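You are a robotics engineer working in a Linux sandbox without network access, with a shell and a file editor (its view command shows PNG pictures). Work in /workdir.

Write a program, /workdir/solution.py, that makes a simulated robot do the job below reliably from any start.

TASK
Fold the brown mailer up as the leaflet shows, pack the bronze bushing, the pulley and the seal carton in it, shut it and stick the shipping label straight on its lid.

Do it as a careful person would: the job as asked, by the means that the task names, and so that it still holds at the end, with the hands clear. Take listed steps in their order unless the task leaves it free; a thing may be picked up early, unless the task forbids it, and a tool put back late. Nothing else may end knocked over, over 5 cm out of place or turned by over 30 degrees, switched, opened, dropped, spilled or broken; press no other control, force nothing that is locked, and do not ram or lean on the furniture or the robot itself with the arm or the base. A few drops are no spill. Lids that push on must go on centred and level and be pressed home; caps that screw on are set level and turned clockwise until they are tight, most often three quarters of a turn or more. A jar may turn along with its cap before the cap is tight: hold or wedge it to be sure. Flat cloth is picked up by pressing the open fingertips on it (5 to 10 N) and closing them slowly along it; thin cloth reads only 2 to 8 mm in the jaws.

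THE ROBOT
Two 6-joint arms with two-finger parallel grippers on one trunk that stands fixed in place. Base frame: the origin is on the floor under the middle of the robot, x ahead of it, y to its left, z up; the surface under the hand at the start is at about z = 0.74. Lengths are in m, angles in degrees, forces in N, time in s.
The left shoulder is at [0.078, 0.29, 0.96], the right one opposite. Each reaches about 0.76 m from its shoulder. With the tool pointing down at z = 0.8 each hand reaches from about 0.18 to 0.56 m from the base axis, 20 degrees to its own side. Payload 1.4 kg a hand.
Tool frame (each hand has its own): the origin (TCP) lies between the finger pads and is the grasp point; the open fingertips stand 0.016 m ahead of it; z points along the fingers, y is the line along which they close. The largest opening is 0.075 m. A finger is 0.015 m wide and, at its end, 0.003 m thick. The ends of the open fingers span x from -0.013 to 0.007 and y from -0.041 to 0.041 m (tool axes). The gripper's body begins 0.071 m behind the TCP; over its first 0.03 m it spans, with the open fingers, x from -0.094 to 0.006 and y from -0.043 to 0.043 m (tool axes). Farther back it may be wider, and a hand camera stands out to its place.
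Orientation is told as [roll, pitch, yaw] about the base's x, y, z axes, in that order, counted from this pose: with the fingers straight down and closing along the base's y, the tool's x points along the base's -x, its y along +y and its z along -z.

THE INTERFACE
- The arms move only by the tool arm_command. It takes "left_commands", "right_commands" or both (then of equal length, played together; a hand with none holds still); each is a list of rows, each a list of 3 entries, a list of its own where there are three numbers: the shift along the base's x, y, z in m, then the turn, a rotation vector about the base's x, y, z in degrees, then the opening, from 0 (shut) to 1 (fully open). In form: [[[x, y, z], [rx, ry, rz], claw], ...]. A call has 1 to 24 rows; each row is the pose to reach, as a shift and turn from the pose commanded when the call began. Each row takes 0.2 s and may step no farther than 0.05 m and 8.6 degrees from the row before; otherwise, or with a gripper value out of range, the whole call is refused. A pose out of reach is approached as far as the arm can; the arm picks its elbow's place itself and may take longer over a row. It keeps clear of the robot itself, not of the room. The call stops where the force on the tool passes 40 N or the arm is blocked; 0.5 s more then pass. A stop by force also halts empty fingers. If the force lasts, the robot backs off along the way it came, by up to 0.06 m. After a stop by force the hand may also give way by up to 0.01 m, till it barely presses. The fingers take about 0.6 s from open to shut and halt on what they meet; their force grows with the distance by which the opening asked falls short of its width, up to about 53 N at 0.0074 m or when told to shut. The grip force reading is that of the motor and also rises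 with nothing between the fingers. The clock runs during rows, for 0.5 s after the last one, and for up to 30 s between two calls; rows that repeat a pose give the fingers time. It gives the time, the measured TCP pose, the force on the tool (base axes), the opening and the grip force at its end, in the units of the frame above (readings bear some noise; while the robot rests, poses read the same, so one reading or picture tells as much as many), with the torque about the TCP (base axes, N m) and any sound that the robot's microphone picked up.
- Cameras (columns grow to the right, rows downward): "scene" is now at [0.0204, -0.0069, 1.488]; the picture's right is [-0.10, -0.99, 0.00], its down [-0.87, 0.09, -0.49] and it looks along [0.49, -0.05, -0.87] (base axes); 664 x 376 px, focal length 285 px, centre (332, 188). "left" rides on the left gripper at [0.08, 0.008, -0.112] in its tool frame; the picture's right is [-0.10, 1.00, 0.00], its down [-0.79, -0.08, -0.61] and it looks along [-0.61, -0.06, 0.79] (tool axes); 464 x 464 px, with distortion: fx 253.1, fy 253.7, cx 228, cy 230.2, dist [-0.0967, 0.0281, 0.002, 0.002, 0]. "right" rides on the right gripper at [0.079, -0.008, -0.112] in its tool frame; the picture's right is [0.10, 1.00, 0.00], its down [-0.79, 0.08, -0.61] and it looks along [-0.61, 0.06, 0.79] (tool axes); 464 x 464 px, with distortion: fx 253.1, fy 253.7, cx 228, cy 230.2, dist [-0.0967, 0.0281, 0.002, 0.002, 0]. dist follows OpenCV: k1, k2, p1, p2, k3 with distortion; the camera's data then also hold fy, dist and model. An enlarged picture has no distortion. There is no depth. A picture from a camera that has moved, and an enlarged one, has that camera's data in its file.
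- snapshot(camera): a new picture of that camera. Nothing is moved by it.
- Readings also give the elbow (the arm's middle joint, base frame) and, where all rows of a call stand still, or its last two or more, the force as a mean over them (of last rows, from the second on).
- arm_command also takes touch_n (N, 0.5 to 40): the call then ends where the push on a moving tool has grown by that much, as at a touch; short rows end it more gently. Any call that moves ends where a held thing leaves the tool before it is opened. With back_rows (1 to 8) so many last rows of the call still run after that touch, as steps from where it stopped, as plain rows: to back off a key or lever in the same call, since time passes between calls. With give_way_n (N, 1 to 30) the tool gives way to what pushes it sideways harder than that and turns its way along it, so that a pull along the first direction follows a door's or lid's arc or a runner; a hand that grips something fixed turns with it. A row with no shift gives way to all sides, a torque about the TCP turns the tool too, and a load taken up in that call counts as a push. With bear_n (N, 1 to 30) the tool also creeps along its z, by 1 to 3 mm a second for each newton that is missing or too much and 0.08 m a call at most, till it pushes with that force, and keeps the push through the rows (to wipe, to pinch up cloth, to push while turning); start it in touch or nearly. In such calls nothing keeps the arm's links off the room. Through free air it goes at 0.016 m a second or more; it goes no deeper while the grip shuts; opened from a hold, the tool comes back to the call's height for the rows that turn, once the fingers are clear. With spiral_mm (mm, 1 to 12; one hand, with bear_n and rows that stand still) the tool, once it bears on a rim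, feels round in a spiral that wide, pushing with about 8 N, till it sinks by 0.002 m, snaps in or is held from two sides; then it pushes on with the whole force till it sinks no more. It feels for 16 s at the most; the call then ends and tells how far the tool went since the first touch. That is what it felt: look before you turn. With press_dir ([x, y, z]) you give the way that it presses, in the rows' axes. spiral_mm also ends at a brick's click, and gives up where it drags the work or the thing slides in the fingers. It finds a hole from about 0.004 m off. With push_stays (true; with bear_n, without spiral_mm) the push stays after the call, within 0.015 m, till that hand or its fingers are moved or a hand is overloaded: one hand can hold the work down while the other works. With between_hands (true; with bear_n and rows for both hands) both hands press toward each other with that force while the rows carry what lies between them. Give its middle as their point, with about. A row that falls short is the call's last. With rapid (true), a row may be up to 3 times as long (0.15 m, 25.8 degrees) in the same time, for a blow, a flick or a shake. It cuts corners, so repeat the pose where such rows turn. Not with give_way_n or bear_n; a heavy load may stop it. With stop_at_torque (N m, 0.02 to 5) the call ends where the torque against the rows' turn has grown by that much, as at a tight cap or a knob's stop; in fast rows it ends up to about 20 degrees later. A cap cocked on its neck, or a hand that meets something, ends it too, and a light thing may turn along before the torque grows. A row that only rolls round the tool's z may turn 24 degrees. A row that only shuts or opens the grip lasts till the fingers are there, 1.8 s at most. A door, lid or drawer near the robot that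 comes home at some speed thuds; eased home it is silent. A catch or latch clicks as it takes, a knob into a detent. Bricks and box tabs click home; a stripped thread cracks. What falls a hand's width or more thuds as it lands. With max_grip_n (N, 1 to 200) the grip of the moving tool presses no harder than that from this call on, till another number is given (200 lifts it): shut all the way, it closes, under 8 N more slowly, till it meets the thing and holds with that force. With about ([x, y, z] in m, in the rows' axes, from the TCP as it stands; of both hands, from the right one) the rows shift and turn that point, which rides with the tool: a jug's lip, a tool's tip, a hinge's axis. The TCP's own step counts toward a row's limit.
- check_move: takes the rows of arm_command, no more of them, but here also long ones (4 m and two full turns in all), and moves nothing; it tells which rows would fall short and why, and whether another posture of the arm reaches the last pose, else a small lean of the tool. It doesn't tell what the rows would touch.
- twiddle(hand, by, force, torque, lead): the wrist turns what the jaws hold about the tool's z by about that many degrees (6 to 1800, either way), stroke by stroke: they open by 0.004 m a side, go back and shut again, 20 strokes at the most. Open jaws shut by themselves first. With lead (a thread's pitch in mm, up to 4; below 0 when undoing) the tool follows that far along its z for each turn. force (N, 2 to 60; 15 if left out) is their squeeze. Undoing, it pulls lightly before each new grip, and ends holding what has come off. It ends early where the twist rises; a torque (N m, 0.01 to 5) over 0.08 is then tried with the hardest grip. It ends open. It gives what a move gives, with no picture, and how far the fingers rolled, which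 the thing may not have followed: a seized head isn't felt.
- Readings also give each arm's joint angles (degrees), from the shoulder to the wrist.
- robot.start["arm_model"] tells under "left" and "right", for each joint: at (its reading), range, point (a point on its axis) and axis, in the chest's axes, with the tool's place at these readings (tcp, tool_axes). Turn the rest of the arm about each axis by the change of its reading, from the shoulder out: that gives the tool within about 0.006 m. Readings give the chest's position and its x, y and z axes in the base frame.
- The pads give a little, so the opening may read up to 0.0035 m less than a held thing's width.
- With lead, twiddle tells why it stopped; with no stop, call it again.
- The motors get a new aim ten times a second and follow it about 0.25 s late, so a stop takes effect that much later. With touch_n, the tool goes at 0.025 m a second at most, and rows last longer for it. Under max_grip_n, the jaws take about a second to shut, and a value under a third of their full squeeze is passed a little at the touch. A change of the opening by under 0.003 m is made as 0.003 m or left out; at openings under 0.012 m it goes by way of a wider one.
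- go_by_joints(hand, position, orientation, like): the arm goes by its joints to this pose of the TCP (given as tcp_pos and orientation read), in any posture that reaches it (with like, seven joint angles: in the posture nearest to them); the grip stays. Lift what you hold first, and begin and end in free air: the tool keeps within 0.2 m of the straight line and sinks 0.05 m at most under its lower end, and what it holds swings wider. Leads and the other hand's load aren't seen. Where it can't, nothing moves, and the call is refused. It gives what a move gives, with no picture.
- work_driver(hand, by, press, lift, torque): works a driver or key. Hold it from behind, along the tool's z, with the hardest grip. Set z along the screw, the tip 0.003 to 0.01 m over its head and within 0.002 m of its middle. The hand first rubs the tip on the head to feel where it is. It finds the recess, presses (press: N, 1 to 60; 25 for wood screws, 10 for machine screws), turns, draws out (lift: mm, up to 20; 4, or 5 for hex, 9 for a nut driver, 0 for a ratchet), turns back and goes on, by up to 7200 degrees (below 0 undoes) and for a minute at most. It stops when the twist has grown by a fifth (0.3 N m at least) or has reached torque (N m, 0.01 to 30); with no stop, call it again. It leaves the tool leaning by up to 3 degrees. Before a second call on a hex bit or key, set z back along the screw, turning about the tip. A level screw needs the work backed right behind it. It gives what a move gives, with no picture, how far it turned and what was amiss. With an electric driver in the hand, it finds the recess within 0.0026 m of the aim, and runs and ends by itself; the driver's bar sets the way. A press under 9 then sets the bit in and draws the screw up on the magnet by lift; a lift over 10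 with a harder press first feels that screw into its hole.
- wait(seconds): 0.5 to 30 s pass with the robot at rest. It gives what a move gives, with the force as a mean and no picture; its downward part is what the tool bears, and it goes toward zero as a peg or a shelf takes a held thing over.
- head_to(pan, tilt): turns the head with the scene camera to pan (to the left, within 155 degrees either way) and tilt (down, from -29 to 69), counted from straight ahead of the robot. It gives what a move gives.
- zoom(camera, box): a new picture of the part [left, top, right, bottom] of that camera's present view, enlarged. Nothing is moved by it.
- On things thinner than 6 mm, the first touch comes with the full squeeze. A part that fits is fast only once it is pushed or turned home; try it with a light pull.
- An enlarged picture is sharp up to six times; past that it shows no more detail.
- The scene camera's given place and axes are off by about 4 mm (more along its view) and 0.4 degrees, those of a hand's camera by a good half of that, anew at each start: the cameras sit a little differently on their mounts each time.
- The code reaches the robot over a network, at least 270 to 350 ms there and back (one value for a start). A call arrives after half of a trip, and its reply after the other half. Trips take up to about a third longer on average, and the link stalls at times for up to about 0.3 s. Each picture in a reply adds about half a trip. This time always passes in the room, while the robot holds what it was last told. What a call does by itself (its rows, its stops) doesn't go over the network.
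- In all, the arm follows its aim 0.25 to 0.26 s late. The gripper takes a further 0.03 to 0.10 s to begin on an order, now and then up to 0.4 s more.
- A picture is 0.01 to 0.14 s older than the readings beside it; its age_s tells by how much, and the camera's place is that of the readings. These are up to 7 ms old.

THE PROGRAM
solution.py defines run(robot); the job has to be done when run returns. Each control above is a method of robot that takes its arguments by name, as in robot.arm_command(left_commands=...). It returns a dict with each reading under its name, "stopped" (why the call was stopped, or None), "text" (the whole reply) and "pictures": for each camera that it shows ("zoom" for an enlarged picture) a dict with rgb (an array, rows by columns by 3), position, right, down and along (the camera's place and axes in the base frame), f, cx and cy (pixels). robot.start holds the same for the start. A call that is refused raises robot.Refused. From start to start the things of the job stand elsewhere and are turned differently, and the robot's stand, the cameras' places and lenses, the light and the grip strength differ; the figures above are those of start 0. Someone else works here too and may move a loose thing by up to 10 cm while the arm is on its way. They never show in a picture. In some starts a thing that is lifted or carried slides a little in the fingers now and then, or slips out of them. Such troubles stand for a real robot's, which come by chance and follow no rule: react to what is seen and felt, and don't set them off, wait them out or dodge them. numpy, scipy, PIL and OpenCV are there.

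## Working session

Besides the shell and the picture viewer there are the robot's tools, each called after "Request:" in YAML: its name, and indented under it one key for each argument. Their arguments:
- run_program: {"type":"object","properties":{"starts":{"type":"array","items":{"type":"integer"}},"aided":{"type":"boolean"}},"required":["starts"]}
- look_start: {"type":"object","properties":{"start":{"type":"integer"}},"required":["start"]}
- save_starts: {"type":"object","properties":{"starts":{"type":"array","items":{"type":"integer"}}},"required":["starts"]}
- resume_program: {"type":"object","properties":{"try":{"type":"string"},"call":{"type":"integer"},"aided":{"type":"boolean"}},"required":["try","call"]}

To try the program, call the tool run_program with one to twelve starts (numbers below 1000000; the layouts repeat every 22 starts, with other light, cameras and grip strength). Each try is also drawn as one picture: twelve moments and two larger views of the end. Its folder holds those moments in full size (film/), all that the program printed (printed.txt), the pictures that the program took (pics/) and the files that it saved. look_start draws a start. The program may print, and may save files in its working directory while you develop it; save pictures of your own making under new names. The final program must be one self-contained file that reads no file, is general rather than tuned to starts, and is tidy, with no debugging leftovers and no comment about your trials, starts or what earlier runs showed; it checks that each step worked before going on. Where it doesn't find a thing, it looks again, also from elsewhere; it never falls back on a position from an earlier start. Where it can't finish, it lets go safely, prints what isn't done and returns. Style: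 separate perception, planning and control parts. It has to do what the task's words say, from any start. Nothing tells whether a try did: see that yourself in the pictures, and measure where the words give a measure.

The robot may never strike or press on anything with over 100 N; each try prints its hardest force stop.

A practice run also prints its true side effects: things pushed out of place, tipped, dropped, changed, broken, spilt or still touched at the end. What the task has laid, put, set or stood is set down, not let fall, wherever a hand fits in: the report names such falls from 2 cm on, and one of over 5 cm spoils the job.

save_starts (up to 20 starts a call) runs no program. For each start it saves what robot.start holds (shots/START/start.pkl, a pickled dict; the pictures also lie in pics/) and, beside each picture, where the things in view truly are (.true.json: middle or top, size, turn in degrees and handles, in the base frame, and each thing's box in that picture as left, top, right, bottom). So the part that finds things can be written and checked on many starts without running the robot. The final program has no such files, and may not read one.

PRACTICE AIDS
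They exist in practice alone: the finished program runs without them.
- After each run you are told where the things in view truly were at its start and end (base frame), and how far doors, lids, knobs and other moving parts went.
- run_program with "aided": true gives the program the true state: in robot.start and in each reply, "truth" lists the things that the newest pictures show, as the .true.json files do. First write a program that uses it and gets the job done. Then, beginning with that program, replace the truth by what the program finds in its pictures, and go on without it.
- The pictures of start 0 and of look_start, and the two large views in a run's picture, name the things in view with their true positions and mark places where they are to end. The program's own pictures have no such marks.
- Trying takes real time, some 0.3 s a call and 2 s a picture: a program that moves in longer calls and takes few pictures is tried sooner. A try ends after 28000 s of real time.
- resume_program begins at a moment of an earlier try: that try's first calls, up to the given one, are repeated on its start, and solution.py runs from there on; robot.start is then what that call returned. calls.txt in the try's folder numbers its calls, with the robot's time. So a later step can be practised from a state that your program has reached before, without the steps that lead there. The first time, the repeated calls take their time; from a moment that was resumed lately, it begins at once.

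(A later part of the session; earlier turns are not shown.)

```bash
cd /workdir && cat src/70_steps.py
```

```text
# ======================================================================================
# The job, step by step
# ======================================================================================


class Job:
    def __init__(self, robot):
        self.belief = Belief()
        self.rig = Rig(robot, self.belief)
        self.eyes = Eyes(self.rig, self.belief)
        self.planner = Planner(self.rig.arms, self.belief)
        self.hands = Hands(self.rig, self.planner)
        self.label_grip = None  # how the right hand holds the label, once it does

    def steps(self):
        return [
            ("finding the mailer, the parts and the label", self.get_bearings),
            ("laying out the blank", self.lay_out),
            ("folding the front and back walls", self.fold_walls),
            ("folding the ears", self.fold_ears),
            ("rolling the side walls", self.roll_sides),
            ("folding the tuck flap and the wings", self.fold_lid_flaps),
            ("packing the parts", self.pack),
            ("shutting the lid", self.shut),
            ("sticking the label on", self.label),
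        ]

    @property
    def mailer(self):
        return self.belief.mailer()

    def achieve(self, goal, done, action, *arguments, tries=3):
        """Repeat an action, with a look at the mailer after it, till its goal is met."""
        for _ in range(tries):
            if done():
                return
            try:
                action(*arguments)
                self.hands.retire()
            except Failure as trouble:
                print(f"Trouble with {goal}: {trouble}")
                self.hands.recover()
            self.planner.target = None
            self.eyes.look()
        if not done():
            raise Failure(f"{goal} did not come right")

    def fold(self, crease, least, action, *arguments):
        self.achieve(f"the {crease}", lambda: self.mailer.angles[crease] > least, action, *arguments)

    def confirm(self, planned):
        """Make sure, with a hand about to touch it, that the mailer lies where the plan has it."""
        self.eyes.glance()
        if not Stand.of(planned).holds(self.mailer, 0.008, 4):
            raise Failure("the mailer has been moved")

    def confirm_thing(self, hand, name):
        """Make sure, with the camera of the hand that is about to take it, that a thing lies where it was seen."""
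        seen = self.belief.things[name]
        near = self.eyes.sight_from(hand, name, seen.place, 0.03)
        if near is None or np.linalg.norm(near.place - seen.place) > 0.016 or name == CARTON and abs(sin(near.yaw - seen.yaw)) > 0.25:
            raise Failure(f"the {name} has been moved")
        return near

    # ---------------------------------------------------------------------- finding things

    def get_bearings(self):
        self.rig.swing({hand: [rest_aim(hand)] for hand in HANDS})
        self.eyes.find_flat_blank()
        for hand in HANDS:
            self.calibrate(hand)
        self.belief.fix_calibration()
        for name in (LABEL, *PARTS):
            self.eyes.find(name)
        self.eyes.look()

    def calibrate(self, hand):
        rig, colours = self.rig, []
        rig.swing({hand: [ready_aim(hand)]})
        for aim in calibration_aims(rig.arms[hand], rig.arms[other(hand)], self.mailer, self.belief.table, 9):
            try:
                rig.swing({hand: [aim]}, hold=3)
            except Stopped:
                rig.swing({hand: [ready_aim(hand)]}, hold=2)
                rig.resync(hand)
                continue
            colours += filter(None, [self.eyes.calibrate_with(hand)])
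            if len(colours) == 6:
                break
        rig.swing({hand: [ready_aim(hand), rest_aim(hand)]})
        if len(colours) < 3:
            raise Failure(f"the {hand} hand's camera does not find the mailer")
        self.belief.colours[hand] = Colours(*np.median(colours, axis=0))

    # ---------------------------------------------------------------------- moving the mailer

    def lay_out(self):
        goal = stand_for_walls(self.belief)
        zone = work_zone(self.belief, drag_route(self.belief, goal))
        for name in sorted(PARTS, key=lambda name: -room_from(zone, self.belief.things[name].place)):
            self.achieve(f"setting the {name} aside", lambda: self.is_aside(name, zone), self.set_aside, name, zone)
        self.drag_to(goal)

    def drag_to(self, goal):
        self.achieve("dragging the blank", lambda: goal.holds(self.mailer, 0.012, 4), self.drag_along, goal, tries=5)

    def drag_along(self, goal):
        for stand in stands_along(drag_route(self.belief, goal), 62)[1:]:
            self.drag(stand)
            if not stand.holds(self.mailer, 0.04, 20):
                return

    def drag(self, goal, force=8.0):
        """Press two fingertips on the flat blank and lead it toward a stand."""
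        rig, planned = self.rig, self.mailer

        def error():
            return goal.at(TURNING_POINT) - Stand.of(self.mailer).at(TURNING_POINT), wrap(goal.yaw - self.mailer.yaw)

        shift, swing = error()
        aims = drag_grips(planned.on_panel("bottom", *TURNING_POINT[:2] / MM, 1.4), shift, np.clip(1.3 * swing, -65, 65))
        for hand, aim in aims.items():
            self.hands.travel(hand, raised(aim, 0.06))
        self.confirm(planned)
        rig.move_together({hand: [raised(aim, 8 * MM)] for hand, aim in aims.items()}, hold=1)
        rig.move_together({hand: [aim, Aim(push=-force * UP)] for hand, aim in aims.items()}, step=5 * MM, hold=1)
        turned = 0.0
        for _ in range(3):
            shift, swing = error()
            swing = np.clip(swing, -70 - turned, 70 - turned)
            paths = drag_paths(aims, shift, swing, force)
            self.belief.expect_place(0.01, 3, goal[:2], goal.yaw)
            rig.move_together(paths, step=30 * MM, spin=8, hold=1)
            aims, turned = {hand: path[-1] for hand, path in paths.items()}, turned + swing
            self.eyes.glance()
            if goal.holds(self.mailer, 0.008, 3) or not goal.holds(self.mailer, 0.06, 30) or abs(turned) > 65:
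                break
        tips = {hand: arm.pose()[0] for hand, arm in rig.arms.items()}
        rig.move_together({hand: [Aim(tip, push=-force * UP), Aim(), Aim(tip + 0.07 * UP)] for hand, tip in tips.items()})

    def shift_to(self, stand, within=0.012):
        self.achieve("shifting the mailer", lambda: stand.holds(self.mailer, within, 4), self.shift, stand)

    def shift(self, stand):
        """Take the mailer by its front wall and slide it to a stand."""
        planned = self.mailer
        hand, aims = plan_shift(self.planner, planned, stand)
        self.hands.travel(hand, drawn_back(aims[0], 0.05))
        self.confirm(planned)
        self.rig.approach(hand, aims[0])
        self.hands.grip(hand, 15)
        self.belief.expect_place(0.01, 3, stand[:2], stand.yaw)
        if "front wall" in self.belief.springy:
            self.belief.expect({"front wall": 88})
        self.rig.move(hand, *[raised(aim, 4 * MM)._replace(width=0.0) for aim in aims], Aim(aims[-1].tip), hold=2)
        self.hands.release(hand)

    # ---------------------------------------------------------------------- folding

    def held_stroke(self, hand, touches, spots, force, shapes=(), sequel=lambda last: []):
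        """Hold the bottom down with the other hand at one of some spots. Returns the aims of a stroke."""
        planner, planned, holder = self.planner, self.mailer, other(hand)
        aims = sum(planner.stroke(hand, touches(planned), planner.idle(holder)), [])
        aim = planner.hold(holder, [planned.at(*spot, 2.8) for spot in spots], force,
                           [planned] + [planned.folded(folds) for folds in shapes], planner.swept(hand, aims + sequel(aims[-1])))
        self.hands.hover(holder, aim)
        self.confirm(planned)
        self.hands.hold_down(holder, aim, force)
        self.eyes.glance()
        return planner.stroke(hand, touches(self.mailer))

    def bend_up(self, crease):
        """Give a flat flap enough of a bend for a finger to get under it."""
        rig, planned, down = self.rig, self.mailer, -PINCH_FORCE * UP
        hand, pinch = plan_pinch(self.planner, planned, crease)
        self.hands.travel(hand, pinch.hovering())
        self.confirm(planned)
        pinch = pinch._replace(hinge=pinch.hinge + self.mailer.origin - planned.origin)
        wide = min(pinch.length + 0.014, JAW_SPAN)
        inward = -pinch.outward * (wide - pinch.length) / 2
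        rig.move(hand, pinch.aim(-3, wide, inward + 6 * MM * UP), hold=2)
        rig.settle(hand)
        rig.move(hand, pinch.aim(-3, wide, inward), Aim(push=down), step=3 * MM, hold=1)
        self.belief.expect({crease: 0.42 * (pinch.tilt - 6)})
        width = self.hands.grip(hand, 12, 0.02, down)
        inward = inward + pinch.outward * (wide - width) / 2
        if width < pinch.length - 0.012:
            raise Failure("the finger missed the flap's edge")
        lift = [pinch.aim(tilt, width, inward, down)._replace(width=None) for tilt in np.linspace(0, pinch.tilt, 6)]
        rig.move(hand, *lift, spin=8, hold=1, may_slip=1)
        tip, axes = rig.arms[hand].pose()
        parting = pinch.aim(pinch.tilt, wide).tip - pinch.aim(pinch.tilt, rig.arms[hand].width).tip
        rig.move(hand, Aim(tip + parting, axes, wide, down), step=3 * MM, hold=1, may_slip=2, max_grip_n=200)
        self.hands.gripping.discard(hand)
        rig.move(hand, *self.hands.ease(hand), pinch.leaving())

    def fold_walls(self):
        self.fold("tuck flap", 12, self.bend_up, "tuck flap")
        self.fold("front wall", 10, self.bend_up, "front wall")
        self.fold("back wall", 74, self.raise_back_wall)
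        self.fold("front wall", 74, self.raise_front_wall)

    def raise_back_wall(self):
        if self.mailer.angles["back wall"] < 25:
            self.drag_to(stand_for_walls(self.belief))
        spots = [(x, -24) for x in (-20, 0, 20)]
        phases = self.held_stroke("left", back_wall_touches, spots, 20, [{"back wall": 160, "lid": -58}])
        rest = {"back wall": 92, "lid": -23, "tuck flap": 20, "left back ear": -38, "right back ear": -40}
        self.raise_wall("left", "back wall", phases, rest, self.mailer.way(-0.07, 0, 0.01))

    def raise_front_wall(self):
        spots = itertools.product((-70, -58), (24, 31))
        shapes = [{"front wall": angle} for angle in (75, 100, 130)] + [{"front wall": 158, "left front ear": -75, "right front ear": -75}]
        phases = self.held_stroke("right", front_wall_touches, spots, 22, shapes)
        self.raise_wall("right", "front wall", phases, {"front wall": 96, "left front ear": -42, "right front ear": -42})

    def raise_wall(self, hand, wall, phases, rest, away=None):
        """Swing a wall up and press it far past upright, against its ears, till the crease has set."""
        rig, mailer = self.rig, self.mailer
        entry, lift, swing, crease = phases
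        self.hands.enter(hand, entry)
        self.belief.expect(rest)
        if lift:
            rig.move(hand, lift[0], step=8 * MM, hold=2)
            rig.move(hand, *lift[1:], step=9 * MM)
        offset = self.hands.follow(hand, swing)
        for aim, force in zip(crease, (12, 18, 20)):
            toward = unit(aim.push)
            offset = offset - toward * (offset @ toward)
            rig.move(hand, aim._replace(tip=aim.tip + offset, push=force * toward), step=8 * MM, hold=2)
        for force in (24, 28, 32):
            rig.wait(2)
            if fold_reached(mailer, wall, rig.arms[hand].pose()[0]) > 158:
                break
            rig.move(hand, Aim(push=force * toward), hold=1)
        rig.wait(6)
        self.hands.retrace(hand, swing + crease, away)
        self.hands.let_go(other(hand))

    def fold_ears(self):
        for side, end in itertools.product(HANDS, ("back", "front")):
            self.fold(f"{side} {end} ear", 80, self.fold_ear, side, end)

    def fold_ear(self, side, end):
        ear, wall = f"{side} {end} ear", end + " wall"
        self.shift_to(stand_for_sides(self.belief), 0.02)
        self.achieve(f"easing the {wall}", lambda: self.mailer.angles[wall] < 85, self.nudge, side, end, 55, 48, 77)
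        entry, fold = self.held_stroke(side, lambda mailer: ear_touches(mailer, side, end), far_spots(side), 15)
        self.hands.enter(side, entry)
        self.belief.expect({ear: 5, wall: None})
        self.hands.follow(side, fold, stride=3, limit=0.0, blocked=0.024)
        self.belief.expect({ear: 95, wall: 76})
        self.rig.wait(1)
        self.hands.retrace(side, fold[-7:])
        self.hands.let_go(other(side))

    def nudge(self, hand, end, x, height, goal):
        entry, push = self.held_stroke(hand, lambda mailer: nudge_touches(mailer, end, SIGN[hand] * x, height, goal), far_spots(hand), 12)
        self.hands.enter(hand, entry)
        self.belief.expect({end + " wall": goal})
        self.rig.move(hand, *push, step=5 * MM, hold=2)
        self.hands.press_to(hand, push[-1], unit(push[-1].push))
        self.hands.retrace(hand, entry[-1:] + push[:1])
        self.hands.let_go(other(hand))

    def set_wall_upright(self, end):
        if self.mailer.angles[end + " wall"] > 90:
            self.nudge("right", end, 55, 48, 86)
        else:
            self.nudge("right", end, *((82, 35, 95) if end == "back" else (35, 45, 91)))

    def roll_sides(self):
        for side in ("right", "left"):
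            self.achieve(f"the {side} side wall", lambda: self.is_rolled(side), self.roll, side)
        self.belief.hold_fast({"front wall": 90, "back wall": 90})

    def is_rolled(self, side):
        return side + " outer wall" not in self.belief.springy and self.mailer.angles[side + " outer wall"] > 80

    def roll(self, side):
        """Stand a side up, roll its end over the ears and push it down inside till its tabs click."""
        rig, hands, angles = self.rig, self.hands, self.mailer.angles
        self.shift_to(stand_for_sides(self.belief), 0.02)
        if angles[side + " outer wall"] > 35 and angles[side + " wall top"] + angles[side + " inner wall"] > 75:
            down, out = self.hook_again(side)
        else:
            down, out = self.hook(side)
        clicks = rig.clicks
        try:
            self.belief.expect({**rolled_side(side), **side_chain(side, 62, 57, 50)})
            hands.follow(side, down, stride=2, limit=0.0, step=5 * MM)
            self.latch(side, lambda: rig.clicks > clicks)
        finally:
            if rig.clicks > clicks:
                self.belief.hold_fast(rolled_side(side))
        hands.open(side, 0.03)
        rig.move(side, *out, may_slip=3)
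        hands.let_go(other(side))

    def hook(self, side):
        """Lift a side and press its end level over the ears. Returns the aims that take it down, and those out."""
        rig, hands = self.rig, self.hands
        if not self.is_rolled(other(side)):
            for end in ("back", "front"):
                self.achieve(f"righting the {end} wall", lambda: 83 < self.mailer.angles[end + " wall"] < 97, self.set_wall_upright, end)
        if self.mailer.angles[side + " outer wall"] < 8:
            self.fold(side + " inner wall", 9, self.bend_up, side + " inner wall")
            self.shift_to(stand_for_sides(self.belief), 0.02)
        entry, lift = self.held_stroke(side, lambda mailer: roll_touches(self.planner, mailer, side), far_spots(side), 16,
                                       sequel=lambda last: sum(roll_jaws(self.mailer, side, last), []))
        over, level, down, out = roll_jaws(self.mailer, side, lift[-1])
        hands.enter(side, entry)
        self.belief.expect(side_chain(side, 45, 10, 20))
        rig.move(side, lift[0], step=8 * MM, hold=1)
        hands.follow(side, lift[1:], stride=3, limit=0.0, step=12 * MM)
        if self.rig.arms[side].pose()[0][2] < TABLE_Z + 0.06:
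            raise Failure("the finger did not get under the side")
        rig.move(side, *over, hold=1, may_slip=3)
        hands.follow(side, level, step=4 * MM)
        return down, out

    def hook_again(self, side):
        _, (above,) = self.held_stroke(side, lambda mailer: astride_touches(self.planner, mailer, side), far_spots(side), 16,
                                       sequel=lambda last: sum(roll_jaws(self.mailer, side, last), []))
        first, *standing = rehook(self.mailer, side, above.axes)
        self.hands.enter(side, [drawn_back(first, 0.05), first])
        self.rig.move(side, *standing, step=6 * MM, hold=1, may_slip=3)
        _, _, down, out = roll_jaws(self.mailer, side, above)
        return down[1:], out

    def latch(self, hand, clicked):
        """Squeeze the foot of a doubled side wall, then take it higher up and push it down, till it clicks."""
        rig, hands, arm = self.rig, self.hands, self.rig.arms[hand]

        def sink(forces):
            for force in forces:
                if not clicked() and arm.pose()[0][2] > TABLE_Z + 0.011:
                    rig.move(hand, Aim(np.r_[arm.aim().tip[:2], arm.pose()[0][2] - 4 * MM], push=-force * UP), step=4 * MM, hold=1, may_slip=3)

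        sink((6, 10))
        hands.grip(hand, 25)
        for force in (11, 15, 18):
            hands.relax(hand)
            if clicked():
                return
            hands.open(hand, 0.02)
            rig.move(hand, Aim(np.r_[arm.pose()[0][:2], TABLE_Z + 0.026]), step=6 * MM, hold=1, may_slip=3)
            hands.grip(hand, force)
            sink((force + 3, force + 8, min(force + 13, 27)))
        hands.relax(hand)

    def hold_front_wall(self, hand, others):
        planned = self.mailer
        aim = plan_wall_hold(self.planner, planned, hand, others)
        self.hands.hover(hand, aim)
        self.confirm(planned)
        self.hands.holder = hand
        self.rig.approach(hand, aim._replace(push=NO_PUSH))
        self.hands.grip(hand, 30)
        self.rig.move(hand, Aim(push=aim.push), hold=1)
        self.eyes.glance()

    def fold_lid_flaps(self):
        self.fold("tuck flap", 60, self.twist, "left", plan_tuck, {"tuck flap": 71, "lid": -30})
        for side in HANDS:
            self.fold(side + " lid wing", 82, self.fold_wing, side)

    def twist(self, hand, plan, rest):
        """Take a flap of the lid in the jaws and bend it over while the other hand holds the box."""
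        self.shift_to(stand_for_lid(self.belief), 0.02)
        rig, planner, holder = self.rig, self.planner, other(hand)
        self.hold_front_wall(holder, planner.swept(hand, plan(planner, self.mailer, hand, planner.idle(holder))))
        coming, first, *bend, last = plan(planner, self.mailer, hand, None)
        self.hands.enter(hand, [coming._replace(width=0.04), first._replace(width=0.04)])
        self.belief.expect(rest)
        self.hands.grip(hand, 25)
        bend = [aim._replace(width=None) for aim in bend]
        rig.move(hand, *bend, spin=7, hold=5)
        rig.move(hand, *bend[-2:-4:-1], last._replace(width=None), spin=7, hold=1)
        self.hands.release(hand, 0.03)
        self.hands.release(holder)

    def fold_wing(self, side):
        planner, holder, wing = self.planner, other(side), side + " lid wing"
        self.fold(wing, 28, self.twist, side, plan_wing, {wing: 41, "lid": None})
        self.shift_to(stand_for_lid(self.belief), 0.02)
        self.hold_front_wall(holder, planner.swept(side, sum(planner.stroke(side, wing_touches(self.mailer, side), planner.idle(holder)), [])))
        entry, fold = planner.stroke(side, wing_touches(self.mailer, side))
        self.hands.enter(side, entry)
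        self.belief.expect({wing: 93, "lid": -35, "tuck flap": None})
        self.hands.follow(side, fold, stride=2, limit=0.008)
        self.hands.retrace(side, fold[-9:])
        self.hands.release(holder)

    # ---------------------------------------------------------------------- the parts

    def is_aside(self, name, zone):
        """Whether a part is out of the way and can be taken with a nearly upright hand."""
        place = self.belief.things[name].place
        return room_from(zone, place) > 0.045 and np.hypot(*(place - CHAINS["left"].base)[:2]) < 0.55

    def set_aside(self, name, zone):
        self.eyes.find(name)
        self.carry(name, parking_places(self.belief, zone, name)[:3], 0.03, 0.035)
        self.hands.retire()
        self.eyes.find(name)

    def pack(self):
        for name in PARTS:
            self.achieve(f"packing the {name}", lambda: is_inside(self.mailer, self.belief.things[name]), self.pack_part, name, tries=4)
        for name in PARTS:
            self.eyes.find(name)
            self.achieve(f"getting the {name} off the wall", lambda: not self.way_from_flaps(name).any(), self.slide_part, name)

    def way_from_flaps(self, name):
        return way_from_flaps(self.mailer, name, self.belief.things[name])

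    def pack_part(self, name):
        if not is_inside(self.mailer, self.eyes.find(name)):
            self.shift_to(stand_for_lid(self.belief), 0.025)
            self.carry(name, slots_for(self.belief, name), 0.004, 0.1)
            self.hands.retire()
            self.eyes.find(name)

    def slide_part(self, name):
        self.planner.target, way = name, self.way_from_flaps(name)
        hand = "right" if way[0] < 0 else "left"
        entry, draw = self.planner.stroke(hand, sliding_touches(self.mailer, self.belief.things[name], way))
        self.hands.enter(hand, entry)
        self.rig.move(hand, *draw, step=3 * MM, hold=2)
        self.hands.press_to(hand, draw[-1], unit(self.mailer.way(*way)))
        self.hands.let_go(hand)
        self.hands.retire()
        self.eyes.find(name)

    def carry(self, name, places, opening, height):
        """Take a part with the left hand and set it down at one of some places, coming down from a height."""
        rig, hands, arm = self.rig, self.hands, self.rig.arms["left"]
        self.planner.target, planned, sighting = name, self.mailer, self.belief.things[name]
        take, put, width = plan_carry(self.planner, name, places, opening)
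        hands.travel("left", drawn_back(take, 0.08)._replace(width=JAW_SPAN), hold=3)
        near = self.confirm_thing("left", name)
        steepness = np.interp(-take.axes[2, 2], [cos(36), cos(12)], [0, 1])  # a low view tells little of the distance
        take = take._replace(tip=take.tip + steepness * (near.place - sighting.place), width=JAW_SPAN)
        rig.approach("left", raised(take, 0.012))
        rig.move("left", raised(take, -3 * MM)._replace(push=-2 * UP), step=4 * MM, hold=2)
        rig.move("left", Aim(arm.pose()[0] + MM * UP))
        if abs(hands.grip("left", 10 if name == CARTON else 200) - width) > 9 * MM:
            raise Failure(f"the {name} is not square in the grip")
        try:
            rig.move("left", Aim(take.tip + 0.01 * UP), Aim(take.tip + 0.035 * UP), step=10 * MM, hold=1)
            if abs(arm.width - width) > 5 * MM:
                raise Failure(f"the {name} is not square in the grip")
            hands.travel("left", above(put, height))
            if height > 0.05:
                self.confirm(planned)
            self.set_down(put, height, width)
        except Failure:
            if "left" in hands.gripping and arm.width > width - 0.01:
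                hands.back_out("left")
                hands.travel("left", above(take, 0.035))
                self.set_down(take, 0.035, width)
            raise
        self.belief.things[name] = sighting._replace(place=min(places, key=lambda place: np.linalg.norm(place - put.tip)))

    def set_down(self, aim, height, width):
        rig = self.rig
        rig.approach("left", above(aim, 0.6 * height))
        if rig.arms["left"].width < width - 0.01:
            raise Failure("the part has slipped out")
        rig.move("left", Aim(aim.tip + 0.01 * UP), hold=1)
        rig.move("left", Aim(aim.tip), step=4 * MM, hold=1, may_slip=1)
        self.hands.open("left", rig.arms["left"].width + (0.009 if height > 0.05 else 0.025))
        rig.move("left", above(aim, max(height, 0.05)))

    # ---------------------------------------------------------------------- the lid and the label

    def shut(self):
        self.fold_lid_flaps()
        self.achieve("the lid", lambda: self.mailer.angles["lid"] > 82 and "lid" not in self.belief.springy, self.shut_lid)

    def shut_lid(self):
        if self.mailer.angles["lid"] < 68:
            self.swing_lid_down()
            self.hands.retire()
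            self.eyes.look(polish=False)
        if self.mailer.angles["lid"] > 62:
            self.press_lid()

    def swing_lid_down(self):
        rig, planned = self.rig, self.mailer
        hand, aims = plan_shut(self.planner, planned)
        self.hands.travel(hand, drawn_back(aims[0], 0.04))
        self.confirm(planned)
        rig.approach(hand, drawn_back(aims[0], 0.012))
        self.belief.expect({"lid": 78, "tuck flap": 100})
        rig.move(hand, *aims[:3], step=10 * MM, hold=1, may_slip=3)
        self.hands.follow(hand, aims[3:], limit=0.0, step=8 * MM)
        rig.move(hand, Aim(), raised(Aim(aims[-1].tip), 8 * MM), hold=2, may_slip=3)
        rig.move(hand, raised(Aim(aims[-1].tip), 0.08), may_slip=3)

    def press_lid(self, hand="left"):
        entry, push = self.planner.stroke(hand, press_touches(self.mailer))
        self.hands.enter(hand, entry)
        self.hands.follow(hand, push, limit=0.0, step=5 * MM)
        self.rig.wait(2)
        felt = (self.rig.arms[hand].pose()[0][2] - TABLE_Z) / MM
        self.hands.let_go(hand)
        self.belief.expect({"lid": 88})
        self.hands.retire()
        self.eyes.look(polish=False)
        if felt < LID_TOP + 6 and self.mailer.angles["lid"] > 78:
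            self.belief.hold_fast({"lid": 90, "tuck flap": 90, "left lid wing": 90, "right lid wing": 90})

    def label(self):
        self.achieve("turning the box for the label", self.suits_label, self.swivel)
        self.achieve("taking the label", lambda: self.label_grip is not None, self.take_label)
        self.hands.travel("right", raised(laying(self.mailer, *self.label_grip)[0], 0.05))
        self.eyes.glance()
        self.lay_label(laying(self.mailer, *self.label_grip))
        self.dab_label()
        self.hands.retire()
        self.eyes.look()
        goal = label_place(self.mailer)
        label = self.eyes.spot(LABEL, goal.place)
        if label.quality < 0.5 or abs(sin(label.yaw - goal.yaw)) > sin(6) or np.linalg.norm(label.place - goal.place) > 0.015:
            raise Failure("the label is not straight on the lid")

    def suits_label(self):
        """Whether the wrist can both take the label as the feeder offers it and lay it on the box as that stands."""
        return plan_label(self.planner, self.mailer)[0] < plan_label(self.planner, swivelled(self.mailer, 25))[0] + 8

    def swivel(self):
        planned, goal = self.mailer, swivelled(self.mailer, 25)
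        entry, push = self.planner.stroke("right", swivel_touches(planned, 25))
        self.hands.travel("right", entry[0])
        self.confirm(planned)
        self.belief.expect_place(0.015, 8, goal.origin[:2], goal.yaw)
        self.rig.move("right", *entry[1:])
        self.rig.move("right", *push, step=8 * MM, hold=2)
        self.hands.withdraw("right", goal.way(0, -0.015, 0.06))

    def take_label(self):
        """Grip a corner that stands out of the feeder and peel the label off its liner from the side."""
        rig, hands = self.rig, self.hands
        label = self.eyes.find(LABEL)
        cost, (before, take, shut, rolled, *lifts), grip = plan_label(self.planner, self.mailer)
        require_room("right", cost)
        self.planner.target = LABEL
        hands.travel("right", raised(before, 0.03), hold=3)
        self.confirm_thing("right", LABEL)
        rig.move("right", before, hold=2)
        rig.approach("right", take)
        rig.move("right", shut._replace(width=0.012), hold=1)
        hands.grip("right", 40)
        rig.move("right", rolled, spin=3, hold=2)
        hands.follow("right", lifts, step=6 * MM, blocked=0.012)
        hands.retire()
        if self.eyes.spot(LABEL, label.place, 0.03).quality > 0.6:
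            raise Failure("the label has stayed in its feeder")
        self.label_grip = grip

    def lay_label(self, aims):
        """Lay the label down from its far edge, hold it there and slip the fingers off."""
        rig, hands, mailer = self.rig, self.hands, self.mailer
        rig.approach("right", raised(aims[0], 8 * MM))
        for aim in aims:
            rig.move("right", aim, step=4 * MM, hold=2, may_slip=1)
        press = self.planner.hold("left", [mailer.at(LABEL_X + x, 22, LID_TOP) for x in (-20, -10, 0)], 6, [mailer], None)
        hands.hover("left", press)
        hands.hold_down("left", press, 6)
        rig.move("right", Aim(aims[-1].tip + 4 * MM * UP), may_slip=1)
        hands.open("right", 0.012)
        rig.move("right", *slipping_off(mailer, aims[-1]), step=6 * MM, hold=1)
        hands.let_go("left")
        hands.travel("left", rest_aim("left"))
        hands.retire()

    def dab_label(self):
        self.eyes.glance()
        aims = dabs(self.planner, self.mailer)
        self.hands.hover("left", aims[0])
        for aim in aims:
            self.rig.move("left", raised(aim, 0.012))
            self.rig.move("left", aim, Aim(push=-5 * UP), Aim(push=-5 * UP), Aim(push=-5 * UP), Aim(), raised(aim, 0.012), step=6 * MM)
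        self.hands.let_go("left")


def run(robot):
    job = Job(robot)
    steps = job.steps()
    for number, (_, step) in enumerate(steps):
        try:
            step()
        except Failure as trouble:
            job.hands.recover()
            print(f"Stopped: {trouble}. Not done: {', '.join(name for name, _ in steps[number:])}.")
            return
    print("The mailer is folded, packed, shut and labelled.")
```

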